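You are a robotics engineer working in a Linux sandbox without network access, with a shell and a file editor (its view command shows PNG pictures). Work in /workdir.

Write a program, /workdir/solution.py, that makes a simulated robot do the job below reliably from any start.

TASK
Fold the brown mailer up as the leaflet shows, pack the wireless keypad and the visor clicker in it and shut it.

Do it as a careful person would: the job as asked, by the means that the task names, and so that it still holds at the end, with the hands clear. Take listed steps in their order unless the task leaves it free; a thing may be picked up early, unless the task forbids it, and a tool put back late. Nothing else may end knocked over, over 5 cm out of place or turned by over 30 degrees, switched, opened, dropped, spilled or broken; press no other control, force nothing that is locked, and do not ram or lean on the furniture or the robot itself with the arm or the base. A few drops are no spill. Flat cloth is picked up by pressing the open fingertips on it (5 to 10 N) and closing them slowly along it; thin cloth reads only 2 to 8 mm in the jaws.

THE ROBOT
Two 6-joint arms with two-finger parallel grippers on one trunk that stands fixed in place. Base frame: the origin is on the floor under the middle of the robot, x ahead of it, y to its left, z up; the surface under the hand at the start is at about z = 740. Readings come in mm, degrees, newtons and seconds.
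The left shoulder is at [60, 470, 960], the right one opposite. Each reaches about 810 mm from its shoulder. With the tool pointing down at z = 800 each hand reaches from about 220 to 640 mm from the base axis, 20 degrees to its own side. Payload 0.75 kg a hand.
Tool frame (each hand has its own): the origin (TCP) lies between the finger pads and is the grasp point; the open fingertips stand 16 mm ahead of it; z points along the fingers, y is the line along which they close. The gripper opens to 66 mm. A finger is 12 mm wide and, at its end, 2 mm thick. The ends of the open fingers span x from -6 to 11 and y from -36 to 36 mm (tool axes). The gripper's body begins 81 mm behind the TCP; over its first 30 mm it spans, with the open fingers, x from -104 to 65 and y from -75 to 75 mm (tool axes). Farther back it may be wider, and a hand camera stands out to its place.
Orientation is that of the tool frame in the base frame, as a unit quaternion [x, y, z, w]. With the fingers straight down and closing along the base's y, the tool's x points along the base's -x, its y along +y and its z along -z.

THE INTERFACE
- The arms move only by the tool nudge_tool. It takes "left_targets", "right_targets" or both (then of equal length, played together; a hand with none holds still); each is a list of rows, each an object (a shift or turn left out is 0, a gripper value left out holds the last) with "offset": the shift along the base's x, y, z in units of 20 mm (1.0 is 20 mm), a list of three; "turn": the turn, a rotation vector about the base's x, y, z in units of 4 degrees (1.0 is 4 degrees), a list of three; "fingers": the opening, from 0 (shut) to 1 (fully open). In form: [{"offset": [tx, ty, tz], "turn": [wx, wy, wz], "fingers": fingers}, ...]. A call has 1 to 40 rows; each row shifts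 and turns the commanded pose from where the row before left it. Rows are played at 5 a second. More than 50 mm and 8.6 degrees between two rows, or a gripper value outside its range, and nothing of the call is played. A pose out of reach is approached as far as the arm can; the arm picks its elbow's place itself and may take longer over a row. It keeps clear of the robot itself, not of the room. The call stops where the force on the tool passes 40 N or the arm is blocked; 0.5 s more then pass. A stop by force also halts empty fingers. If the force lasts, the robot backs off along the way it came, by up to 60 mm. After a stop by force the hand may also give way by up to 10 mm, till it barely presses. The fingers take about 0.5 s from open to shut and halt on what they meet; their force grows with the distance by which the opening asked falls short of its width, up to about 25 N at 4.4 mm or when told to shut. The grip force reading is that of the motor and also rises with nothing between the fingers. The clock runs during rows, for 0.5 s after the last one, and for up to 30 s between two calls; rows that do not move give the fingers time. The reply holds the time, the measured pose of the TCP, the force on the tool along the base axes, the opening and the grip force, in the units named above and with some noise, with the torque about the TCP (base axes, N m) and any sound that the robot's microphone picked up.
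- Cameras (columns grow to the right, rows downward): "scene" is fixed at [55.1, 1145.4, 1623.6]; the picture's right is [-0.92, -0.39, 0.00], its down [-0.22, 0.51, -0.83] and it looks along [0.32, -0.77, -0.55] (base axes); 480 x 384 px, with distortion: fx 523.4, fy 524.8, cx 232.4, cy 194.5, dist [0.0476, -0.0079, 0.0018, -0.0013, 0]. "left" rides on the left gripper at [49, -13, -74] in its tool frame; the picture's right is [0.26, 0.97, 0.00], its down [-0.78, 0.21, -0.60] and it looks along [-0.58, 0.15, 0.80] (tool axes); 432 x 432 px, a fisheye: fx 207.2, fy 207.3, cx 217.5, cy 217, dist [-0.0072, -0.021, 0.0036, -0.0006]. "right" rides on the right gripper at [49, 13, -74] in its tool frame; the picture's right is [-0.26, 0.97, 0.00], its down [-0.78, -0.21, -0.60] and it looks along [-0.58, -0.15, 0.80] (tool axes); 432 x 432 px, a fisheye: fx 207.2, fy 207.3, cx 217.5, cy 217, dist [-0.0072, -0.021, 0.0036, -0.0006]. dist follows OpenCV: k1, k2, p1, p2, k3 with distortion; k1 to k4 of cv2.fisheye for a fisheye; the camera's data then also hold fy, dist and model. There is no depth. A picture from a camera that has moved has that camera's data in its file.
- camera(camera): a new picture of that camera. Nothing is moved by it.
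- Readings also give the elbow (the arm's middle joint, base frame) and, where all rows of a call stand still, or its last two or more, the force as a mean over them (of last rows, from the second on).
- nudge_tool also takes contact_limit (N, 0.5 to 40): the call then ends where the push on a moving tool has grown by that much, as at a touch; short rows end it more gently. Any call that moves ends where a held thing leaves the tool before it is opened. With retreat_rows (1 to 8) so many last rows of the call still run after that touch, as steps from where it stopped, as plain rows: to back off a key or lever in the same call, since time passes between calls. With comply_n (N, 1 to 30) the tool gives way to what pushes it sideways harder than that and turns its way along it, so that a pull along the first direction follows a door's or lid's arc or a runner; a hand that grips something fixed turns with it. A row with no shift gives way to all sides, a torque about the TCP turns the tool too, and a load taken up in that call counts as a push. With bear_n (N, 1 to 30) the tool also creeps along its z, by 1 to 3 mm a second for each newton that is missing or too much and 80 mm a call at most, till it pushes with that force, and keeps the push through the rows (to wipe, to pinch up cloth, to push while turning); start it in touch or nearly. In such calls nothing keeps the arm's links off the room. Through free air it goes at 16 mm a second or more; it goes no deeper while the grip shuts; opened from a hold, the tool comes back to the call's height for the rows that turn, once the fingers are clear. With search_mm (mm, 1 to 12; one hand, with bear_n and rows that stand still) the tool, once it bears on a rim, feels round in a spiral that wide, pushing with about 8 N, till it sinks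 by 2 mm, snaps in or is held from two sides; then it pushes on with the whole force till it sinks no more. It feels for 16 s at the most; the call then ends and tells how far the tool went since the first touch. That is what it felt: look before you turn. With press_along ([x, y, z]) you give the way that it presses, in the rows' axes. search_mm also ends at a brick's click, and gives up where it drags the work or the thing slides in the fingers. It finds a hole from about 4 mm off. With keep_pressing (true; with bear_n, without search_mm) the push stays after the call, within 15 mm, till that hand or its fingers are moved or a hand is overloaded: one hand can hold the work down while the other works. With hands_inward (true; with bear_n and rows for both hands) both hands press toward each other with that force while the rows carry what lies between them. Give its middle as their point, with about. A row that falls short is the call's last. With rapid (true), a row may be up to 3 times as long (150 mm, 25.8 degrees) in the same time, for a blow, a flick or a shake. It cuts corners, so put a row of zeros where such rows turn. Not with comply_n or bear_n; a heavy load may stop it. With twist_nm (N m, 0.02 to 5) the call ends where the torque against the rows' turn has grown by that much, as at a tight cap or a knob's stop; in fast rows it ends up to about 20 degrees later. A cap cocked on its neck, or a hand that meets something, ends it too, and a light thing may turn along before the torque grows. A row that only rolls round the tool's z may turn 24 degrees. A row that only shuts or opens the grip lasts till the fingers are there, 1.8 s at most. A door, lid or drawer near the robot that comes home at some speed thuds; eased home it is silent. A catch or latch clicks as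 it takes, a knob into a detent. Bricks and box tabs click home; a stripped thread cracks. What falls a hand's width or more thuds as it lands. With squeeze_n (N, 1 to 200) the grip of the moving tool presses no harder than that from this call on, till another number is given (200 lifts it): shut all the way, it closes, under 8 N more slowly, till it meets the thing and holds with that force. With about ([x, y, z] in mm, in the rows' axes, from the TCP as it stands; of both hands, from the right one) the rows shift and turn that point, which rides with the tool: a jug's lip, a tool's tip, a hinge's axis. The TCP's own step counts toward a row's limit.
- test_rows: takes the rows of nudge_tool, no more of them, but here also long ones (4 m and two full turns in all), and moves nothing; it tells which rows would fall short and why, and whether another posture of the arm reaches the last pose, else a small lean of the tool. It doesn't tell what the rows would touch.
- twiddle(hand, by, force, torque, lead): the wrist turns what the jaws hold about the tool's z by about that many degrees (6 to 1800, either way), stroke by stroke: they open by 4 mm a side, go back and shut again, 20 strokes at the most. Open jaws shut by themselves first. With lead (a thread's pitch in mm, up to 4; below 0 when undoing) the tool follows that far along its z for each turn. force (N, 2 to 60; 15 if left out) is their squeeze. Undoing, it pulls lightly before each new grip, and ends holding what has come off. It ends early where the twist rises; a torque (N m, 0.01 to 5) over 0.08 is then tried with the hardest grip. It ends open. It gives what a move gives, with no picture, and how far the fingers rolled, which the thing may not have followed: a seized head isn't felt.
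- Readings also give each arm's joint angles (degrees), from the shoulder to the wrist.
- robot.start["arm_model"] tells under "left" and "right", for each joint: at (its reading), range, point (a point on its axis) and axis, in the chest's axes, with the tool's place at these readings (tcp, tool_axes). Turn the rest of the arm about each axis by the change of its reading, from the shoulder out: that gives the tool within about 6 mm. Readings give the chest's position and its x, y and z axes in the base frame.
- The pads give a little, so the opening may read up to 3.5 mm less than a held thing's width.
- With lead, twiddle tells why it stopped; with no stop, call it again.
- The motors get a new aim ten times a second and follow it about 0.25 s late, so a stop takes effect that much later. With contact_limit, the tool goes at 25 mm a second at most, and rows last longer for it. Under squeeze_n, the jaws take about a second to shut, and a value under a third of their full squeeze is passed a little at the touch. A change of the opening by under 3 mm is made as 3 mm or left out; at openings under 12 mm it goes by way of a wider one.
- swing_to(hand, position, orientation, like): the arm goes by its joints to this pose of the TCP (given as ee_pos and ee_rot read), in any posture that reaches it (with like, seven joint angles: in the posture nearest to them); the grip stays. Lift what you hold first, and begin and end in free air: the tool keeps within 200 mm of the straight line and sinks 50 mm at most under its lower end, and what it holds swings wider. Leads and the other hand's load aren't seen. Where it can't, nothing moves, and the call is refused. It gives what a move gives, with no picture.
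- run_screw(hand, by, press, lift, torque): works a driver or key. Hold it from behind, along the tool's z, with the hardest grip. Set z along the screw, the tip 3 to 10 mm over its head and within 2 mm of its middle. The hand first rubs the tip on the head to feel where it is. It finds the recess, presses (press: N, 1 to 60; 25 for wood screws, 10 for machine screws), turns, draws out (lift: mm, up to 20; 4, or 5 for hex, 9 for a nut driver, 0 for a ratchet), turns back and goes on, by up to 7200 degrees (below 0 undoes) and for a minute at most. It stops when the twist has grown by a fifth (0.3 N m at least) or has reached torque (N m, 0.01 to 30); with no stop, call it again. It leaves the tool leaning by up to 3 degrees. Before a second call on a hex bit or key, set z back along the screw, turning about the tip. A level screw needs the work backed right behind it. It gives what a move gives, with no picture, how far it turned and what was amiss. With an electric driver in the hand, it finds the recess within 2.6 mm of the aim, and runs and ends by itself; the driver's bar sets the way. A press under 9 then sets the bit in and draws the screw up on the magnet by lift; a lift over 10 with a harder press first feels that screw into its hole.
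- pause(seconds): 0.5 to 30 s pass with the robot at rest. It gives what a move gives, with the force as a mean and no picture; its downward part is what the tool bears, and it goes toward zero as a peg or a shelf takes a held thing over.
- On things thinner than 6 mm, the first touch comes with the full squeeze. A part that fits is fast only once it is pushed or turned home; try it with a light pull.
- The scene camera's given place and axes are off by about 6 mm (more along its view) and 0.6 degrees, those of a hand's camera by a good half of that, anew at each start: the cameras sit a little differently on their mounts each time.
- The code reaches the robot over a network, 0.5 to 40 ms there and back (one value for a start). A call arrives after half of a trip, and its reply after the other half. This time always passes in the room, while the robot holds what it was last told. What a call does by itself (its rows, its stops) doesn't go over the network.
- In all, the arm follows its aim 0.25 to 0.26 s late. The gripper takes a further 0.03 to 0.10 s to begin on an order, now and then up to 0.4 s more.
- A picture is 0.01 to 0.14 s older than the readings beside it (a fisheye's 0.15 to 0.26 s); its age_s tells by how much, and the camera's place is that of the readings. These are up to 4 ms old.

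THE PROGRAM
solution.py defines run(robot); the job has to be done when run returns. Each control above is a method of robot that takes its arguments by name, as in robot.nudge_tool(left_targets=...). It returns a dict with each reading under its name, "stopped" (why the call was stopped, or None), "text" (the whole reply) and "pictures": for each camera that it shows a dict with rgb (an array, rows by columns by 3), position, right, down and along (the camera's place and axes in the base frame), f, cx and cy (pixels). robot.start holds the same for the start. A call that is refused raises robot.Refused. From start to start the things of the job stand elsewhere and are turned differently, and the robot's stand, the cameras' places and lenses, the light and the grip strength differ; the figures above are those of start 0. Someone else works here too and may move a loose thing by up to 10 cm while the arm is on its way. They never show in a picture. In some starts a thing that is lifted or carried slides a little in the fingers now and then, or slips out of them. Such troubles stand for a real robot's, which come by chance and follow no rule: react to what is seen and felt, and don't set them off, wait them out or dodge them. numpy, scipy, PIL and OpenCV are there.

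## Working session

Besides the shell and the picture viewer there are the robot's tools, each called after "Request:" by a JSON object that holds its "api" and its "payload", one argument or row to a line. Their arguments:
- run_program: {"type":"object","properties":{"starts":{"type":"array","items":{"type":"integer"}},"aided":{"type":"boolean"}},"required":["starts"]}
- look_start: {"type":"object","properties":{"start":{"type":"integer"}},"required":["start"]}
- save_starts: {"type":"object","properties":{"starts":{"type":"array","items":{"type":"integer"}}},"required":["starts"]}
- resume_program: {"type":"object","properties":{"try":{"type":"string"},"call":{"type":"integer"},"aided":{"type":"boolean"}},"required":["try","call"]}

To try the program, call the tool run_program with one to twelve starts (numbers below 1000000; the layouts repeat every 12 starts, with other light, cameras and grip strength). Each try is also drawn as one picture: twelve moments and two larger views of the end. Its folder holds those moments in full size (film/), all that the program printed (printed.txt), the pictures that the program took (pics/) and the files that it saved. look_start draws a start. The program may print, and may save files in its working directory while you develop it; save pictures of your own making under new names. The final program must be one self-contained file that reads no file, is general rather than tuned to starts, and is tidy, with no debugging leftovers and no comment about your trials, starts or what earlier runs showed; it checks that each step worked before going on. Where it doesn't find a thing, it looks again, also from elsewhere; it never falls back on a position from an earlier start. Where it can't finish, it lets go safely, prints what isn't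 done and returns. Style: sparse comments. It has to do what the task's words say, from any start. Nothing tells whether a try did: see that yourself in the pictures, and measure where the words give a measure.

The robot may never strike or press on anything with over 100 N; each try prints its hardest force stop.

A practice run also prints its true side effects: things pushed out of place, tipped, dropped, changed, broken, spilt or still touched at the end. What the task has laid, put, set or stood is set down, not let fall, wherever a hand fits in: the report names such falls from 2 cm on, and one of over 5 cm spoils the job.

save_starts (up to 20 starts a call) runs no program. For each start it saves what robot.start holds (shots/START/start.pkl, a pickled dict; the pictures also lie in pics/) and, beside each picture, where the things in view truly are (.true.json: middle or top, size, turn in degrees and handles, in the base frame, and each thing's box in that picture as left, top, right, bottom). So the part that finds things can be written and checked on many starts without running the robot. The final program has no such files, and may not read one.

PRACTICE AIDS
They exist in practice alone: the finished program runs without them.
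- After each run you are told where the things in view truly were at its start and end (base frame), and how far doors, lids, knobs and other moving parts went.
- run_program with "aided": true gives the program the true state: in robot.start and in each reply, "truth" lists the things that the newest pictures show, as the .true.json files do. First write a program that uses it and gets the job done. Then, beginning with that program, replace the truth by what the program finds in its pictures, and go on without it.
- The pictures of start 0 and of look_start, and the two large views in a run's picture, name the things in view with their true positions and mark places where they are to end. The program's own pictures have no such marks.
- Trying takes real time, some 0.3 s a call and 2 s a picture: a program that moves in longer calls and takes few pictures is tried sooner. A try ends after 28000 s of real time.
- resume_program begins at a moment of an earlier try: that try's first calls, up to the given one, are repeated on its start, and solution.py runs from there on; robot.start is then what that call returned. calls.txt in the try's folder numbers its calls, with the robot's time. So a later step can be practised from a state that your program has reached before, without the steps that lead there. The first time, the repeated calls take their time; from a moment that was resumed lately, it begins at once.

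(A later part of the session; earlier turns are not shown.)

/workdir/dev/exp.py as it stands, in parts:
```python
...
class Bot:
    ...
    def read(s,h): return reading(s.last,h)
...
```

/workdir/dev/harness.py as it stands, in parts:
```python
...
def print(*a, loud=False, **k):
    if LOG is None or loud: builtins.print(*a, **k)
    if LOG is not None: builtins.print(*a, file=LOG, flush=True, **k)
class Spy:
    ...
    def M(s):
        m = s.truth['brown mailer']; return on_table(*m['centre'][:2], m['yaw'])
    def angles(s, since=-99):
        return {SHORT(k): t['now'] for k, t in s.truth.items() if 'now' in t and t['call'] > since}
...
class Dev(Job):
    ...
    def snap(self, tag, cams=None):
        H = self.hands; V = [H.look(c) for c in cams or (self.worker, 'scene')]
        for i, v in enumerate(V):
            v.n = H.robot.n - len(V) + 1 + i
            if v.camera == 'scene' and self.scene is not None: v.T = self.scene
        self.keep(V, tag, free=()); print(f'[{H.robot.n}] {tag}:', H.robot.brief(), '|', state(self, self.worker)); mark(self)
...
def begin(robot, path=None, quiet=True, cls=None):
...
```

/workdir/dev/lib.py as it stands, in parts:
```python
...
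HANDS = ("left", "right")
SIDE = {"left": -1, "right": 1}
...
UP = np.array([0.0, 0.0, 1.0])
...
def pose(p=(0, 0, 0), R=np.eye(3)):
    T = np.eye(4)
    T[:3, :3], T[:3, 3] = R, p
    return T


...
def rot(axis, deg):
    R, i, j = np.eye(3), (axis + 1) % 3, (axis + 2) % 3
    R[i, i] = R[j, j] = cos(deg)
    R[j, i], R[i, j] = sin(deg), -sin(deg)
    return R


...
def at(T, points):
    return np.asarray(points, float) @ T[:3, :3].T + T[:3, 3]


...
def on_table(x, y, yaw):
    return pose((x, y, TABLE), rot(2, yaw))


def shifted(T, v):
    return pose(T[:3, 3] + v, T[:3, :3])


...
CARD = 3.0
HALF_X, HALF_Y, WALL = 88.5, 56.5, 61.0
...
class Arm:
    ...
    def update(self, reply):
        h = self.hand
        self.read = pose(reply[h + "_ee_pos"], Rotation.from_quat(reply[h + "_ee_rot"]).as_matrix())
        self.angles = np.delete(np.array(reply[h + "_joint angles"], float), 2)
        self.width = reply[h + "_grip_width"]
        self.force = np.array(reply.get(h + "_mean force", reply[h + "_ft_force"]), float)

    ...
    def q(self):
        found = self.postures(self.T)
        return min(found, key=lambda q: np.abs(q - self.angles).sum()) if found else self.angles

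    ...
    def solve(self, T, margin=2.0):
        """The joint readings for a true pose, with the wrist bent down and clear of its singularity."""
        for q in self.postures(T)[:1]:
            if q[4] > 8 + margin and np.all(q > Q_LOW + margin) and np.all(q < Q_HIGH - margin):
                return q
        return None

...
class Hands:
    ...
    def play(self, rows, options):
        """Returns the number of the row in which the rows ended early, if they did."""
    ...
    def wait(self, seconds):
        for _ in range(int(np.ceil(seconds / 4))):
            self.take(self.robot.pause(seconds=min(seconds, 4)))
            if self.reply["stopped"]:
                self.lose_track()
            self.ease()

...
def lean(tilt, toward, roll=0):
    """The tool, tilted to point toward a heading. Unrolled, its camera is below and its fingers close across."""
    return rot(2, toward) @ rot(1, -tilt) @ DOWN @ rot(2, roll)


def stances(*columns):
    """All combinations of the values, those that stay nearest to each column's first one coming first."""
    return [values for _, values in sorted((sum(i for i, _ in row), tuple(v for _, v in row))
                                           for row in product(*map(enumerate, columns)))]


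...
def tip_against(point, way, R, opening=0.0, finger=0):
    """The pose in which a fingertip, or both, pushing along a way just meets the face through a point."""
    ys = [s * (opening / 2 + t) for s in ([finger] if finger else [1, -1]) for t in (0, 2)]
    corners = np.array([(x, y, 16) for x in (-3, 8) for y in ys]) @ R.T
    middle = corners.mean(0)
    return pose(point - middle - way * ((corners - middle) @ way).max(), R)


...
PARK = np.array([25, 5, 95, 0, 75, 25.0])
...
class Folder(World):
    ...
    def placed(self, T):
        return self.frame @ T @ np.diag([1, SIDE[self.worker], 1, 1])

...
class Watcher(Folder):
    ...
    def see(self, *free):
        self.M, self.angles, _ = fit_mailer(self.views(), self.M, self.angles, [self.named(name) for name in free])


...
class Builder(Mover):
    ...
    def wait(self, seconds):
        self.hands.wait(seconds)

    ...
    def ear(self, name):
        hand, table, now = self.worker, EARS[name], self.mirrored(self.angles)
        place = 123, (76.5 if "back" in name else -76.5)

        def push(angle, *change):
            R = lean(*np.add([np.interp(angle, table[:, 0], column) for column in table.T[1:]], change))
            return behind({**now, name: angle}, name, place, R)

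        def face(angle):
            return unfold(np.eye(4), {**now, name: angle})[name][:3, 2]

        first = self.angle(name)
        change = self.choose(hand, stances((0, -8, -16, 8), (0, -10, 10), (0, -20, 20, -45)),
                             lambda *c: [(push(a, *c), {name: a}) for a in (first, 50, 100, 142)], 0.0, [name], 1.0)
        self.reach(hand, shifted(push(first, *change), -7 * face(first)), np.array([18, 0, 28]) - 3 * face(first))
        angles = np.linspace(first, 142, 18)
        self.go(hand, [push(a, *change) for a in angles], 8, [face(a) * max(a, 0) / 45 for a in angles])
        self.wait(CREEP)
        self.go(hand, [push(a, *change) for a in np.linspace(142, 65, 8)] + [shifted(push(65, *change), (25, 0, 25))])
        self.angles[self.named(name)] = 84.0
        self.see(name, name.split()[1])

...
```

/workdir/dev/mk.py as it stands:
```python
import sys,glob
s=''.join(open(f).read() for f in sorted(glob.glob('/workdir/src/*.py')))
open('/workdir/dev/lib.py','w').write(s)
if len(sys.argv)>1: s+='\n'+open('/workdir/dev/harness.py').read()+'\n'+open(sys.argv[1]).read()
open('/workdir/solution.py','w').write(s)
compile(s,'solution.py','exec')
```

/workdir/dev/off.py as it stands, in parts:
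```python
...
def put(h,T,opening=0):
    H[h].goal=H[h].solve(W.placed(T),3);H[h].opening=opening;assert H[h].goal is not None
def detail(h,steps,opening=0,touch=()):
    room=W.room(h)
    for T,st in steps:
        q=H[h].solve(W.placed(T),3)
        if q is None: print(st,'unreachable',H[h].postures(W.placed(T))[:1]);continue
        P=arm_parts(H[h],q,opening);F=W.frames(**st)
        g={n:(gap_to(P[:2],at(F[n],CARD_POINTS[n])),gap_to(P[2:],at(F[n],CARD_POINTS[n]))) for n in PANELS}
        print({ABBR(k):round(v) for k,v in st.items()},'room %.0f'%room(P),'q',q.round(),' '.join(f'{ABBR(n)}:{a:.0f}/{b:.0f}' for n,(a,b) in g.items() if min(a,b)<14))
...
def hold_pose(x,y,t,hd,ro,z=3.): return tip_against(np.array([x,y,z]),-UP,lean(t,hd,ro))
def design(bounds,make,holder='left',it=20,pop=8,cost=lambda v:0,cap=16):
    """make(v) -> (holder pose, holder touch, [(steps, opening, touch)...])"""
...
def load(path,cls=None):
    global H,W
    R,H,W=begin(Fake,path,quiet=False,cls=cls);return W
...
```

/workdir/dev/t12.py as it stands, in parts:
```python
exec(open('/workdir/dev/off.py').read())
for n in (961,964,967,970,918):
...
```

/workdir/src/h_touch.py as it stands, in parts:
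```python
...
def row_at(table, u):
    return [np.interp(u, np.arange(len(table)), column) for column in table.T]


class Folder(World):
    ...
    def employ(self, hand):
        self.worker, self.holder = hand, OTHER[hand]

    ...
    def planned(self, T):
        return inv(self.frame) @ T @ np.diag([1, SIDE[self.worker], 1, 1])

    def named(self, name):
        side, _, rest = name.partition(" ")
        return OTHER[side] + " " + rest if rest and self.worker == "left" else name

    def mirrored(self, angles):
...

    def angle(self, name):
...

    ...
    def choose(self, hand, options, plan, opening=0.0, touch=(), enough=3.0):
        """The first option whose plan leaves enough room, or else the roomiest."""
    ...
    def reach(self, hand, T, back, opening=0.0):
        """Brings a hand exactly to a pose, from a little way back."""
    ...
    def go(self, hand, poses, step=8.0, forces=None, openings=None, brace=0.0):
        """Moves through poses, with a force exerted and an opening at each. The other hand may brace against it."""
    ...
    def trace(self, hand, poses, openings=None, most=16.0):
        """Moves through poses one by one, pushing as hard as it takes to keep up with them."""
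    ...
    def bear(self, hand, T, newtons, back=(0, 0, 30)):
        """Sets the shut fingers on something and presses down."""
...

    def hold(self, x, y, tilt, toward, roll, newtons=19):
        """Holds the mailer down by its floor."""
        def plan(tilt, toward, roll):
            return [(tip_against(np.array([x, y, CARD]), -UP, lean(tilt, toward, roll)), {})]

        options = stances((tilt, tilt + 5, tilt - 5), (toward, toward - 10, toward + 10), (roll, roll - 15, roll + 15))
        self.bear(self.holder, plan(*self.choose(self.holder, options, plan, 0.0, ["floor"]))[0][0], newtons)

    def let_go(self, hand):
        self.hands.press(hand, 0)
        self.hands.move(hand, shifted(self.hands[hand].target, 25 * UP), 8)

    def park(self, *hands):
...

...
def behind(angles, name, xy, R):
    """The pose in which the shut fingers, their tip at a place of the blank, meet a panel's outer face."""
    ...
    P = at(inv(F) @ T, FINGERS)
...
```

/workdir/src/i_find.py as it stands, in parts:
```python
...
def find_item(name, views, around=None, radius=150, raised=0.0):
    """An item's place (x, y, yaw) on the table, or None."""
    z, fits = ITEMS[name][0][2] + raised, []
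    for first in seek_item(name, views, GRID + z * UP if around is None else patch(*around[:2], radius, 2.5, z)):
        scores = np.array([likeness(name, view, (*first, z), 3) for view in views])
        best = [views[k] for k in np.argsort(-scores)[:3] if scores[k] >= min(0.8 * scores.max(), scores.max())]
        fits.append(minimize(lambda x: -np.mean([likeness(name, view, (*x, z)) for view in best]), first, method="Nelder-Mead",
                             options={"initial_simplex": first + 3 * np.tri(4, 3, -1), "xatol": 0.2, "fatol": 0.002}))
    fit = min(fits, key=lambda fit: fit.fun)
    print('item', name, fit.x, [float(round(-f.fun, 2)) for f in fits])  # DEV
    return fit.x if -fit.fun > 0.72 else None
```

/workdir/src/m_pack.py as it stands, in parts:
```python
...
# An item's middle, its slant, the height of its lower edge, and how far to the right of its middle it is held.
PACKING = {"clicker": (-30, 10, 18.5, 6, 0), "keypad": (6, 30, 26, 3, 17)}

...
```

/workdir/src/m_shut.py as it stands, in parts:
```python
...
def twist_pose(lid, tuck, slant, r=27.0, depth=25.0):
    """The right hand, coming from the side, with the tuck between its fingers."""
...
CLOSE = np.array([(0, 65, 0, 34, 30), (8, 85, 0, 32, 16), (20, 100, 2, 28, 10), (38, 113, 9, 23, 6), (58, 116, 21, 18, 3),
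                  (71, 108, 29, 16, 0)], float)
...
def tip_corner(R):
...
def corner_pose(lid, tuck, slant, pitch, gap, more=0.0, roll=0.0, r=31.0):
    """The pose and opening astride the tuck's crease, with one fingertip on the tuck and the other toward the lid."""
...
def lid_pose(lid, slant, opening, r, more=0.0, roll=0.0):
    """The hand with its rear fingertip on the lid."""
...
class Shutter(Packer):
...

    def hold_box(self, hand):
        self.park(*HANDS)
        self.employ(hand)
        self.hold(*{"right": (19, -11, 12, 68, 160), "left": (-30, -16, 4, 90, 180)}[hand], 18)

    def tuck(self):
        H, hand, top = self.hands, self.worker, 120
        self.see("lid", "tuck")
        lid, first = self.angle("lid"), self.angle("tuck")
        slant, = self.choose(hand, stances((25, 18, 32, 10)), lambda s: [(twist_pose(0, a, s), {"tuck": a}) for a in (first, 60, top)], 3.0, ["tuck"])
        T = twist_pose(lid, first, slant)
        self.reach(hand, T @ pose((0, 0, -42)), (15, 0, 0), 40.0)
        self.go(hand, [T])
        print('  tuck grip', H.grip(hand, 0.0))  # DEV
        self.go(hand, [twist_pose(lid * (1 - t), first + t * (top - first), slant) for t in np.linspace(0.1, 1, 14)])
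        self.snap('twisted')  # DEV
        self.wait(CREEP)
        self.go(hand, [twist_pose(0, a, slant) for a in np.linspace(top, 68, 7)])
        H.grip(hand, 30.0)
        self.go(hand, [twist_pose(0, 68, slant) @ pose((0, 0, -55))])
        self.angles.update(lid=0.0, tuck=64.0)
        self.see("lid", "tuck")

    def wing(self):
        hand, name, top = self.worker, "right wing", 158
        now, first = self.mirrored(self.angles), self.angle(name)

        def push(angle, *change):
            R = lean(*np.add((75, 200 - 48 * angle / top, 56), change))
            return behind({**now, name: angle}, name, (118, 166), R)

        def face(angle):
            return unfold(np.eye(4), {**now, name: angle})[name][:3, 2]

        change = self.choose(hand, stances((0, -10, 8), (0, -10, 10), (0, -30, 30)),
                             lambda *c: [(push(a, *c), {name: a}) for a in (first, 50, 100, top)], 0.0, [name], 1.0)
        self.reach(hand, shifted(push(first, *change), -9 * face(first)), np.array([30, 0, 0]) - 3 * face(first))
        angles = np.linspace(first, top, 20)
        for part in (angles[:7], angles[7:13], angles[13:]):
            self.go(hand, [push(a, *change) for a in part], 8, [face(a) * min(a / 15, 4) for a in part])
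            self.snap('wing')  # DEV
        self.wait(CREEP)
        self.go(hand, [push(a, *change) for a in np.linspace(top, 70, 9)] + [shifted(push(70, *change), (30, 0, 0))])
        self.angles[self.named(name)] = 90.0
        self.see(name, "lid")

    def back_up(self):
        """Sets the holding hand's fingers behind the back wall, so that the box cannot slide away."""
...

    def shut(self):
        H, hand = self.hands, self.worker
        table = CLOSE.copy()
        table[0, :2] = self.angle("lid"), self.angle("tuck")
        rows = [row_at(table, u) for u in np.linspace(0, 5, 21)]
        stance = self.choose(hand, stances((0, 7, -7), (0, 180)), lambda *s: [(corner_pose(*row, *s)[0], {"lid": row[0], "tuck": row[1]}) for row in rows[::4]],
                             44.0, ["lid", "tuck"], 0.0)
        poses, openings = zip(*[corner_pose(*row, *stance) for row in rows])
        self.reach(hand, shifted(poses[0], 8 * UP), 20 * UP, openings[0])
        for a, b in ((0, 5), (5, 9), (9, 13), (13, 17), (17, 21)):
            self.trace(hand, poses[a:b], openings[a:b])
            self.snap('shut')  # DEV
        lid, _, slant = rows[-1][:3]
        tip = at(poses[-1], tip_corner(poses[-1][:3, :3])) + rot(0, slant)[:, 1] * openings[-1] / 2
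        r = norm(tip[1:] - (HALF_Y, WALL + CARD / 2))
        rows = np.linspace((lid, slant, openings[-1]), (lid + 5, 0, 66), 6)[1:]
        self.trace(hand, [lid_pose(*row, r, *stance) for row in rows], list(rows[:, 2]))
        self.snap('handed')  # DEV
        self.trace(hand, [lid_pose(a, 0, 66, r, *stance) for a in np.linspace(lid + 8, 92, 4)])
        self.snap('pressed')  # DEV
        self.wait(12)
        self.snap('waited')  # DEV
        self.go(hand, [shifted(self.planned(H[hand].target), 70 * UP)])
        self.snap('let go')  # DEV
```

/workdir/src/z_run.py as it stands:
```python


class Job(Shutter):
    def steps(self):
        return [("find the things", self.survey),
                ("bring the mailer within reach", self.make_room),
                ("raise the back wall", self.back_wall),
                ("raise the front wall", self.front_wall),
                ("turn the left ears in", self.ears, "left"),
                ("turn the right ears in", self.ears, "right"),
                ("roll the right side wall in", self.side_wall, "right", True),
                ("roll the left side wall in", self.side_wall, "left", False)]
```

```bash
cd /workdir; python3 - <<'E'
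s=open('src/h_touch.py').read()
i=s.index("    def hold(self");j=s.index("    def let_go")
s=s[:i]+'''    def hold(self, x, y, tilt, toward, roll, newtons=19, shifts=((0, 0),)):
        """Holds the mailer down by its floor."""
        def plan(shift, *stance):
            return [(tip_against(np.array([x + shift[0], y + shift[1], CARD]), -UP, lean(*stance)), {})]

        options = stances(shifts, (tilt, tilt + 5, tilt - 5), (toward, toward - 10, toward + 10), (roll, roll - 15, roll + 15))
        self.bear(self.holder, plan(*self.choose(self.holder, options, plan, 0.0, ["floor"]))[0][0], newtons)

'''+s[j:]
open('src/h_touch.py','w').write(s)
s=open('src/m_shut.py').read()
i=s.index("    def hold_box(self");j=s.index("    def tuck(self")
s=s[:i]+'''    def hold_box(self, hand):
        """Frees a hand to work on the lid while the other holds the floor beside the items."""
        self.park(*HANDS)
        self.employ(hand)
        self.see()
        place = {"right": (24, -12, 12, 68, 160), "left": (-32, -16, 4, 90, 180)}[hand]
        self.hold(*place, 16, [(SIDE[hand] * x, y) for x, y in ((0, 0), (6, -5), (13, -10), (22, -14))])

'''+s[j:]
s=s.replace('''        H, hand, top = self.hands, self.worker, 120
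        self.see("lid", "tuck")''','''        H, hand, top = self.hands, "right", 116
        self.hold_box(hand)
        self.see("lid", "tuck")''')
s=s.replace('''    def wing(self):
        hand, name, top = self.worker, "right wing", 158
''','''    def wing(self, hand):
        name, top = "right wing", 142
        if self.worker != hand or not self.hands[self.holder].holding:
            self.hold_box(hand)
''').replace("200 - 48 * angle / top","200 - 0.3 * angle")
s=s.replace('''        for part in (angles[:7], angles[7:13], angles[13:]):
            self.go(hand, [push(a, *change) for a in part], 8, [face(a) * min(a / 15, 4) for a in part])
            self.snap('wing')  # DEV
''','''        self.go(hand, [push(a, *change) for a in angles], 8, [face(a) * min(a / 15, 4) for a in angles])
        self.snap('wing')  # DEV
''').replace("np.linspace(top, 70, 9)] + [shifted(push(70, *change)","np.linspace(top, 62, 9)] + [shifted(push(62, *change)").replace("self.angles[self.named(name)] = 90.0","self.angles[self.named(name)] = 84.0")
i=s.index('    def shut(self):')
s=s[:i]+'''    def close(self):
        """Guides the tuck in behind the front wall with one finger, then presses the lid home with the other."""
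        H, hand = self.hands, self.worker
        table = CLOSE.copy()
        table[0, 1] = self.angle("tuck")
        table[:, 0] = np.maximum(table[:, 0], self.angle("lid"))
        table[1:, 2:4] = [[np.interp(lid, CLOSE[:, 0], column) for column in CLOSE.T[2:4]] for lid in table[1:, 0]]
        rows = [row_at(table, u) for u in np.linspace(0, 5, 21)]

        def plan(*stance):
            return [(corner_pose(*row, *stance)[0], {"lid": row[0], "tuck": row[1]}) for row in rows[::4]]

        stance = self.choose(hand, stances((0, 7, -7), (0, 180)), plan, 44.0, ["lid", "tuck"], 0.0)
        poses, openings = zip(*[corner_pose(*row, *stance) for row in rows])
        self.reach(hand, shifted(poses[0], 8 * UP), 20 * UP, openings[0])
        for a, b in ((0, 9), (9, 17), (17, 21)):
            self.trace(hand, poses[a:b], openings[a:b])
            self.snap('shut')  # DEV
        lid, _, slant = rows[-1][:3]
        tip = at(poses[-1], tip_corner(poses[-1][:3, :3])) + rot(0, slant)[:, 1] * openings[-1] / 2
        r = norm(tip[1:] - (HALF_Y, WALL + CARD / 2))
        rows = np.linspace((lid, slant, openings[-1]), (lid + 5, 0, 66), 6)[1:]
        self.trace(hand, [lid_pose(*row, r, *stance) for row in rows], list(rows[:, 2]))
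        self.snap('handed')  # DEV
        self.trace(hand, [lid_pose(a, 0, 66, r, *stance) for a in np.linspace(lid + 8, 94, 4)], most=12)
        self.snap('pressed')  # DEV
        self.wait(12)
        self.snap('waited')  # DEV
        self.go(hand, [shifted(self.planned(H[hand].target), 70 * UP)])
        self.angles.update(lid=90.0, tuck=90.0)

    def shut(self):
        self.park(*HANDS)
        self.employ("left" if self.M[1, 3] > -25 else "right")
        self.see("lid", "tuck")
        self.back_up()
        self.close()
        self.go(self.holder, [shifted(self.planned(self.hands[self.holder].target), (-15, 20, 25))])
        self.park(*HANDS)
        self.wait(10)
        self.see("lid", "tuck")
'''
open('src/m_shut.py','w').write(s)
s=open('src/z_run.py').read()
s=s.replace('''"left", False)]''','''"left", False),
                ("bring the box near", self.bring_near),
                ("pack the clicker", self.pack, "clicker"),
                ("pack the keypad", self.pack, "keypad"),
                ("fold the left wing", self.wing, "left"),
                ("fold the tuck", self.tuck),
                ("fold the right wing", self.wing, "right"),
                ("shut the lid", self.shut)]''')
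open('src/z_run.py','w').write(s)
s=open('src/i_find.py').read()
s=s.replace("return fit.x if -fit.fun > 0.72 else None","return fit.x if -fit.fun > (0.55 if raised else 0.72) else None")
open('src/i_find.py','w').write(s)
E
cat > dev/e12.py <<'E'
def run(robot):
    R,H,W=begin(robot,'/workdir/runs/055_start12/m/711.pkl',quiet=False)
    play(W,8); W.wait(30); W.see()
E
python3 dev/mk.py dev/e12.py; cat > dev/t1.py <<'E'
exec(open('/workdir/dev/off.py').read())
W=load('/workdir/runs/055_start12/m/711.pkl')
W.M=on_table(340,-5,-90)
W.contents={'clicker':pose((-30,-24,3),rot(2,90)),'keypad':pose((6,30,3),rot(2,90))}
for hand,st in (('left',{}),('right',{'left wing':84})):
    W.employ(hand);W.angles.update(st)
    for h in HANDS:H[h].goal=PARK
    x,y,*s={"right": (24, -12, 12, 68, 160), "left": (-32, -16, 4, 90, 180)}[hand]
    T=hold_pose(x,y,*s);detail(W.holder,[(T,{}),(T,{'tuck':116})]);put(W.holder,T)
    now=W.mirrored(W.angles)
    detail(hand,[(behind({**now,'right wing':a},'right wing',(118,166),lean(75,200-.3*a,56)),{W.named('right wing'):a}) for a in (0,50,100,142)])
detail('right',[(twist_pose(0,a,25),{'tuck':a}) for a in (0,60,116)],3)
E
timeout 200 python3 dev/t1.py
```

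```text
/workdir
{} room 10 q [  63.   45.   80.  -10.   53. -114.] floor:1/30 front:11/26
{'tuck': 116} room 10 q [  63.   45.   80.  -10.   53. -114.] floor:1/30 front:11/26 tuck:30/14
{'Lwing': 0} room 30 q [ 21.  44.  95.  82.  79. -81.] Lwing:1/30
{'Lwing': 50} room 30 q [ 26.  35. 116. 102.  68. -94.] Lwing:4/30
{'Lwing': 100} room 25 q [  37.   32.  125.  130.   59. -105.] Lwing:2/30
{'Lwing': 142} room 13 q [  45.   32.  124.  154.   54. -113.] Lwing:2/30
{} room -3 q [  65.   51.   68.  -10.   54. -111.] floor:3/30 front:6/19
{'tuck': 116} room -3 q [  65.   51.   68.  -10.   54. -111.] floor:3/30 front:6/19
{'Rwing': 0} room 30 q [ 22.  44.  96.  75.  78. -80.] Rwing:1/30
{'Rwing': 50} room 30 q [ 27.  35. 117.  95.  67. -93.] Rwing:3/30
{'Rwing': 100} room 8 q [  38.   32.  126.  123.   60. -103.] Rwing:3/30
{'Rwing': 142} room -7 q [  47.   32.  126.  147.   55. -111.] Rwing:3/30
{'tuck': 0} room 30 q [ 36.  23. 106.  83.  49.  62.] tuck:-1/30
{'tuck': 60} room 29 q [ 46.  21. 126. 142.  49. -42.] tuck:0/30
{'tuck': 116} room 4 q [  46.   41.  123.  151.   86. -105.] tuck:1/30
```

```bash
cd /workdir; cat > dev/t1.py <<'E'
exec(open('/workdir/dev/off.py').read())
W=load('/workdir/runs/055_start12/m/711.pkl')
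W.M=on_table(340,-5,-90)
W.contents={'clicker':pose((-33,-24,3),rot(2,90)),'keypad':pose((6,30,3),rot(2,90))}
W.employ('right');W.angles.update({'left wing':84})
def make(v):
    T=hold_pose(*v[:5])
    if abs(T[2,1])>.6: T=shifted(T,(0,0,-50))
    wing=[(behind({**W.angles,'right wing':a},'right wing',(118,166),lean(v[5],v[6]+(v[7]-v[6])*a/142,v[8])),{'right wing':a,'tuck':65}) for a in (0,100,142)]
    return T,['floor'],[([(twist_pose(0,a,25),{'tuck':a}) for a in (116,)],3,['tuck']),(wing,0,['right wing'])]
design([(14,45),(-35,-5),(0,20),(20,130),(110,230),(65,88),(190,215),(145,175),(0,110)],make,'left',it=14,pop=6,cap=9)
E
time timeout 500 python3 dev/t1.py
```

```text
/workdir
best [ 30. -11.  20.  42. 218.  69. 207. 164.  86.] 7.9
{'tuck': 116} room 8 q [ 63.  46.  80.  -8.  36. 164.] floor:2/30 front:5/12 lid:30/12
{'Rwing': 142, 'tuck': 65} room 8 q [ 63.  46.  80.  -8.  36. 164.] floor:2/30 front:5/12 lid:30/12 Rwing:30/13
{'tuck': 116} room 17 q [  46.   41.  123.  151.   86. -105.] tuck:1/30
{'Rwing': 0, 'tuck': 65} room 30 q [ 24.  44.  90.  65.  79. -44.] Rwing:2/30
{'Rwing': 100, 'tuck': 65} room 15 q [ 36.  30. 121. 108.  53. -63.] Rwing:3/30
{'Rwing': 142, 'tuck': 65} room 11 q [ 44.  29. 123. 131.  46. -71.] Rwing:3/30
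real	0m18.322s
user	0m17.922s
sys	0m0.136s
```

```bash
cd /workdir; sed -i 's/"clicker": (-30, 10/"clicker": (-33, 10/' src/m_pack.py; sed -i 's/"right": (24, -12, 12, 68, 160)/"right": (30, -11, 19, 46, 208)/; s/np.add((75, 200 - 0.3 \* angle, 56), change)/np.add((70, 206 - 0.3 * angle, 82), change)/' src/m_shut.py; python3 dev/mk.py dev/e12.py; cat > dev/t1.py <<'E'
exec(open('/workdir/dev/off.py').read())
W=load('/workdir/runs/055_start12/m/711.pkl')
W.M=on_table(340,-5,-90)
W.contents={'clicker':pose((-33,-24,3),rot(2,90)),'keypad':pose((6,30,3),rot(2,90))}
for hand,st in (('left',{}),('right',{'left wing':84})):
    W.employ(hand);W.angles.update(st)
    for h in HANDS:H[h].goal=PARK
    x,y,*s={"right": (30, -11, 19, 46, 208), "left": (-32, -16, 4, 90, 180)}[hand]
    T=hold_pose(x,y,*s);print(T[2,1]);detail(W.holder,[(T,{})]);put(W.holder,T)
    now=W.mirrored(W.angles)
    detail(hand,[(behind({**now,'right wing':a},'right wing',(118,166),lean(70,206-.3*a,82)),{W.named('right wing'):a}) for a in (0,50,100,142)])
E
timeout 200 python3 dev/t1.py
```

```text
/workdir
8.542704229037856e-18
{} room 10 q [  63.   45.   80.  -10.   53. -114.] floor:1/30 front:11/26
{'Lwing': 0} room 30 q [ 22.  45.  89.  73.  80. -50.] Lwing:2/30
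{'Lwing': 50} room 30 q [ 26.  35. 111.  91.  66. -60.] Lwing:4/30
{'Lwing': 100} room 27 q [ 35.  31. 121. 116.  55. -70.] Lwing:4/30
{'Lwing': 142} room 17 q [ 42.  30. 122. 139.  48. -78.] Lwing:4/30
-0.15284499026601395
{} unreachable [array([ 63.9,  47. ,  78.4, -10.1,  38.6, 180.1])]Traceback (most recent call last):
  File "/workdir/dev/t1.py", line 9, in <module>
    T=hold_pose(x,y,*s);print(T[2,1]);detail(W.holder,[(T,{})]);put(W.holder,T)
                                                                ~~~^^^^^^^^^^^^
  File "<string>", line 8, in put
AssertionError
```

```bash
cd /workdir; cat > dev/t1.py <<'E'
exec(open('/workdir/dev/off.py').read())
W=load('/workdir/runs/055_start12/m/711.pkl')
W.M=on_table(340,-5,-90)
W.contents={'clicker':pose((-33,-24,3),rot(2,90)),'keypad':pose((6,30,3),rot(2,90))}
W.employ('right');W.angles.update({'left wing':84})
wing=[(behind({**W.angles,'right wing':a},'right wing',(118,166),lean(70,206-.3*a,82)),{'right wing':a,'tuck':65}) for a in (100,142)]
def make(v):
    T=hold_pose(*v[:5]);q=H['left'].solve(W.placed(T))
    if abs(T[2,1])>.6 or q is None or abs(q[5])>150: T=shifted(T,(0,0,-50))
    return T,['floor'],[([(twist_pose(0,a,25),{'tuck':a}) for a in (116,)],3,['tuck']),(wing,0,['right wing'])]
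design([(14,45),(-35,-5),(0,25),(0,130),(110,230)],make,'left',it=14,pop=8,cap=9)
design([(14,45),(-35,-5),(0,25),(0,130),(200,330)],make,'left',it=14,pop=8,cap=9)
E
time timeout 500 python3 dev/t1.py
```

```text
/workdir
best [ 35. -26.  25.   7. 193.] 6.5
{'tuck': 116} room 7 q [ 59.  45.  85.  21.  30. 128.] floor:3/30 front:4/11 lid:30/10 Lwing:30/10
{'Rwing': 142, 'tuck': 65} room 7 q [ 59.  45.  85.  21.  30. 128.] floor:3/30 front:4/11 lid:30/10 Lwing:30/10
{'tuck': 116} room 22 q [  46.   41.  123.  151.   86. -105.] tuck:1/30
{'Rwing': 100, 'tuck': 65} room 24 q [ 36.  31. 122. 110.  55. -69.] Rwing:3/30
{'Rwing': 142, 'tuck': 65} room 19 q [ 44.  30. 123. 133.  48. -76.] Rwing:3/30
best [ 28. -17.  14.  23. 205.] 3.9
{'tuck': 116} room 7 q [ 61.  48.  76.   2.  44. 149.] floor:3/30 front:9/18 lid:30/7 Lwing:30/11
{'Rwing': 142, 'tuck': 65} room 7 q [ 61.  48.  76.   2.  44. 149.] floor:3/30 front:9/18 lid:30/7 Lwing:30/11 Rwing:30/9
{'tuck': 116} room 13 q [  46.   41.  123.  151.   86. -105.] tuck:1/30
{'Rwing': 100, 'tuck': 65} room 14 q [ 36.  31. 122. 110.  55. -69.] Rwing:3/30
{'Rwing': 142, 'tuck': 65} room 10 q [ 44.  30. 123. 133.  48. -76.] Rwing:3/30
real	0m19.072s
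user	0m19.001s
sys	0m0.064s
```

```bash
cd /workdir; sed -i 's/"right": (30, -11, 19, 46, 208)/"right": (34, -24, 24, 9, 194)/; s/((0, 0), (6, -5), (13, -10), (22, -14))/((0, 0), (6, -3), (-5, 6), (13, -8))/' src/m_shut.py; python3 dev/mk.py dev/e12.py
```

```text
(no output)
```

Request:
{"api": "resume_program", "payload": {
  "try": "055_start12",
  "call": 711,
  "aided": true
}}

```text
start 12: the program ran to its end; ended at 1566 s after 308 calls; force stops 0; side effects: none; picture: runs/065_start12/film.png
truly, at the start (base frame, mm): brown mailer middle [348.0, 23.0, 741.0], turned -118.0 degrees; wireless keypad middle [548.0, -341.0, 749.0], turned 74.0 degrees; brown mailer inside top [352.0, 21.0, 743.0], turned -118.0 degrees; visor clicker middle [426.0, 338.0, 748.0], turned -137.0 degrees; brown mailer left outer wall middle [404.0, 128.0, 741.0], turned to -0.0 degrees (shut 90.0, open 0.0); brown mailer left wall top middle [420.0, 158.0, 741.0], turned to 0.0 degrees (shut 90.0, open 0.0); brown mailer left inner wall middle [435.0, 188.0, 741.0], turned to 0.0 degrees (shut 90.0, open 0.0); brown mailer left front ear middle [324.0, 160.0, 741.0], turned to -0.0 degrees (shut 90.0, open 0.0); brown mailer left back ear middle [475.0, 80.0, 741.0], turned to 0.0 degrees (shut 90.0, open 0.0); brown mailer front wall middle [272.0, 64.0, 741.0], turned to 0.0 degrees (shut 90.0, open 0.0); brown mailer back wall middle [425.0, -18.0, 741.0], turned to -0.0 degrees (shut 90.0, open 0.0); brown mailer left lid wing middle [548.0, 30.0, 741.0], turned to 0.0 degrees (shut 90.0, open 0.0); brown mailer lid middle [500.0, -58.0, 741.0], turned to -0.0 degrees (shut 90.0, open 0.0); brown mailer right outer wall middle [292.0, -82.0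, 741.0], turned to -0.0 degrees (shut 90.0, open 0.0); brown mailer right front ear middle [221.0, -34.0, 741.0], turned to -0.0 degrees (shut 90.0, open 0.0); brown mailer right back ear middle [372.0, -114.0, 741.0], turned to 0.0 degrees (shut 90.0, open 0.0)
truly, at the end (base frame, mm): brown mailer inside top [337.0, -3.0, 743.0], turned -89.0 degrees; mailer leaflet middle [654.0, 365.0, 873.0], turned -90.0 degrees; brown mailer right wall top middle [335.0, -88.0, 802.0], turned to 92.9 degrees (shut 90.0, open 0.0); brown mailer left wall top middle [331.0, 83.0, 802.0], turned to 93.7 degrees (shut 90.0, open 0.0); brown mailer right outer wall middle [335.0, -91.0, 772.0], turned to 89.6 degrees (shut 90.0, open 0.0); brown mailer right lid wing middle [335.0, -80.0, 778.0], turned to 89.0 degrees (shut 90.0, open 0.0); brown mailer right inner wall middle [335.0, -84.0, 772.0], turned to 86.4 degrees (shut 90.0, open 0.0); brown mailer left outer wall middle [330.0, 86.0, 772.0], turned to 89.6 degrees (shut 90.0, open 0.0); brown mailer left lid wing middle [331.0, 75.0, 778.0], turned to 89.0 degrees (shut 90.0, open 0.0); brown mailer left inner wall middle [331.0, 79.0, 772.0], turned to 85.6 degrees (shut 90.0, open 0.0); brown mailer lid middle [333.0, -3.0, 800.0], turned to 91.3 degrees (shut 90.0, open 0.0); brown mailer back wall middle [389.0, -1.0, 772.0], turned to 91.1 degrees (shut 90.0, open 0.0); brown mailer tuck flap middle [279.0, -4.0, 771.0], turned to 88.3 degrees (shut 90.0, open 0.0); brown mailer front wall middle [276.0, -4.0, 772.0], turned to 89.3 degrees (shut 90.0, open 0.0)
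truly, parts that move: brown mailer left outer wall turns from 90 (shut) to 0 (open) degrees: -0 at the start, -0 to 89.6 on the way, 89.6 at the end; brown mailer left wall top turns from 90 (shut) to 0 (open) degrees: 0 at the start, 0 to 95 on the way, 93.7 at the end; brown mailer left inner wall turns from 90 (shut) to 0 (open) degrees: 0 at the start, 0 to 85.6 on the way, 85.6 at the end; brown mailer left front ear turns from 90 (shut) to 0 (open) degrees: -0 at the start, -0 to 89.5 on the way, 89.5 at the end; brown mailer left back ear turns from 90 (shut) to 0 (open) degrees: 0 at the start, 0 to 89.5 on the way, 89.5 at the end; brown mailer front wall turns from 90 (shut) to 0 (open) degrees: 0 at the start, 0 to 89.7 on the way, 89.3 at the end; brown mailer back wall turns from 90 (shut) to 0 (open) degrees: -0 at the start, -0 to 91.3 on the way, 91.1 at the end; brown mailer left lid wing turns from 90 (shut) to 0 (open) degrees: 0 at the start, 0 to 143.4 on the way, 89 at the end
 Ltop=95 Rbe=90 Rfe=90 Rinner=87 Rwing=-1 Router=90 Rtop=92  
MARK 8 call 734 t 1135 cpu 1
item clicker [ 429.4  338.6 -137. ] [0.95, 0.59]
[757] put_in:   
[770] see_inside: box=330,-3,-87 front=89  
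item clicker [343.4  31.  180.7] [0.92, 0.72]
  packed clicker -32.445835110291895 13.267012489727847
[782] see_inside:   
item clicker [ 302.6   29.3 -179.2] [0.87, 0.89]
  packed clicker -32.86787101424438 -27.82876005796345
MARK 9 call 783 t 1197 cpu 4
item keypad [ 555.9 -343.8   -0.7] [0.85, 0.45]
[812] put_in:   
[825] see_inside: box=329,-3,-87 Ltop=94  
item keypad [357.2  -7.4   2.5] [0.63, 0.38]
  packed keypad 7.899852883588146 26.00882662196858
MARK 10 call 826 t 1256 cpu 7
[830] hold_box:   
[853] wing: back=89 Lwing=142 lid=-3 | l tip [ 48.5  29.8 111. ] aim [ 47.9  28.2 111.3] F [ 6.1 -4.5  2.5] w 0.0
[859] wing: Lwing=85 lid=-2  
MARK 11 call 859 t 1309 cpu 8
[867] hold_box: front=90  
[883] tuck: Linner=86 lid=-1  
  tuck grip 1.8
  [895] ODD the left wrist leant on something, up to 10 N
[897] twisted: box=331,-5,-89 lid=2 tuck=114 | r tip [ 50.   33.6 164.2] aim [ 47.   32.2 160.2] F [ 2.5 -4.3  6.2] w 1.8
  [900] ODD the left wrist leant on something, up to 6 N
[905] tuck: box=330,-5,-90 back=90 lid=1 tuck=68  
MARK 12 call 905 t 1384 cpu 11
[917] wing: box=330,-4,-90 back=89 lid=-3 Rwing=140 tuck=63 | r tip [ 50.4  31.1 111.7] aim [ 47.9  27.5 110.9] F [ 3.3 -2.6 -4.4] w 0.0
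[923] wing: lid=-1 Rwing=84  
MARK 13 call 923 t 1414 cpu 12
[930] shut:   
[957] shut: back=91 lid=13 tuck=106 | l tip [-25.   13.1 154.4] aim [-24.9  13.3 154.5] F [-5.4  4.5  4.4] w 45.2
  [963] ODD stopped in row 2 (left hand): the held thing left the tool; the commanded pose is now the measured one
   trace 5 [-2.1  1.8  3. ] [ 1.8  0.7 -0.7]
[970] shut: box=335,-2,-88 Lwing=88 lid=55 Rinner=86 Rwing=88 Rtop=93 tuck=113 | l tip [-24.8 -21.9  99.4] aim [-25.2 -22.8  98.7] F [-1.3 -1.1  5.8] w 40.6
[976] shut: box=336,-3,-88 lid=71 tuck=108 | l tip [-25.4 -29.4  78.4] aim [-25.3 -31.3  78.8] F [-2.1  1.3  3.8] w 40.8
[984] handed: box=333,-3,-88 front=89 Lwing=89 lid=75 Rwing=89 tuck=101 | l tip [-25.9 -46.7  83.2] aim [-25.3 -47.   83.1] F [ 8.5 -4.2  1.9] w 65.8
[991] pressed: box=333,-3,-89 lid=91 tuck=88 | l tip [-27.3 -49.3  62.8] aim [-25.3 -49.5  60.4] F [-0.1  1.   7.5] w 65.5
[996] waited:  | l tip [-27.4 -49.2  62.7] aim [-25.3 -49.5  60.4] F [-0.  -0.   9.8] w 65.5
[1008] shut:   
MARK 14 call 1008 t 1529 cpu 19
done, t 1529 cpu 19 stops 1
[1019] run:
```

```bash
cd /workdir; cp -r src /tmp/src_065; python3 - <<'E'
import glob
from PIL import Image,ImageDraw
d='/workdir/runs/065_start12/pics/'
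fs=sorted(glob.glob(d+'*.png'),key=lambda f:int(f.split('/')[-1].split('_')[0]))
print([f.split('/')[-1][:-4] for f in fs[-45:]])
E
grep -n "^89[3-9] \|^90[0-2] " runs/065_start12/forces.txt | cut -c1-170
```

```text
['880_left', '881_right', '882_scene', '904_left', '905_scene', '909_left', '910_right', '911_scene', '917_left', '918_right', '919_scene', '933_left', '934_right', '935_scene', '948_right', '949_scene', '955_left', '956_right', '957_scene', '968_right', '969_scene', '973_left', '974_right', '975_scene', '980_left', '981_right', '982_scene', '1008_left', '1009_scene', '1021_left', '1022_scene', '1027_left', '1028_scene', '1035_left', '1036_scene', '1042_left', '1043_scene', '1047_left', '1048_scene', '1058_left', '1059_right', '1060_scene', '1069_left', '1070_right', '1071_scene']
145:893 1360 nudge r [311.6 -23.2 755.6] F [ 1.7 -1.  20.2] 20 w 0.0 | [371.9 -52.6 924.2] F [-5.4 -4.6  1.8] 7 w 40.0 tuck>go>run>send>play
146:894 1361 nudge r [311.6 -23.2 755.6] F [ 0.7  0.  19.6] 20 w 0.0 | [373.6 -51.8 924.9] F [-4.4 -5.1  0.7] 7 w 1.8 play>tuck>grip>send>play
147:895 1368 nudge r [312.5 -23.8 755.8] F [ 2.3 -3.4 16.3] 17 w 0.0 | [329.1 -45.1 895.5] F [-4.1 -2.7  6.2] 8 w 1.8 tuck>go>run>send>play
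148:898 1372 pause  [312.5 -23.6 755.7] F [ 2.4 -0.9 18.2] 18 w 0.0 | [330.3 -44.7 895.3] F [-3.3 -3.6  5. ] 7 w 1.8 run>play>tuck>wait>wait
149:899 1377 pause  [312.4 -23.6 755.7] F [ 2.4 -1.4 19.2] 19 w 0.0 | [330.8 -44.6 895.3] F [-1.8 -2.2  3.5] 5 w 1.8 run>play>tuck>wait>wait
150:900 1380 nudge r [312.1 -23.7 755.7] F [ 2.1 -2.  17.3] 18 w 0.0 | [334.8 -46.7 915.7] F [-2.6 -1.2 -0.3] 3 w 1.8 tuck>go>run>send>play
151:901 1382 nudge r [312.  -23.6 755.7] F [ 2.6 -2.  18.4] 19 w 0.0 | [335.  -46.4 916.2] F [-0.2 -1.8 -3.6] 4 w 29.9 play>tuck>grip>send>play
152:902 1384 nudge r [312.  -23.6 755.7] F [ 2.2 -1.3 18.6] 19 w 0.0 | [313.7 -98.2 925.5] F [ 2.6  2.9 -4.6] 6 w 29.9 tuck>go>run>send>play
```

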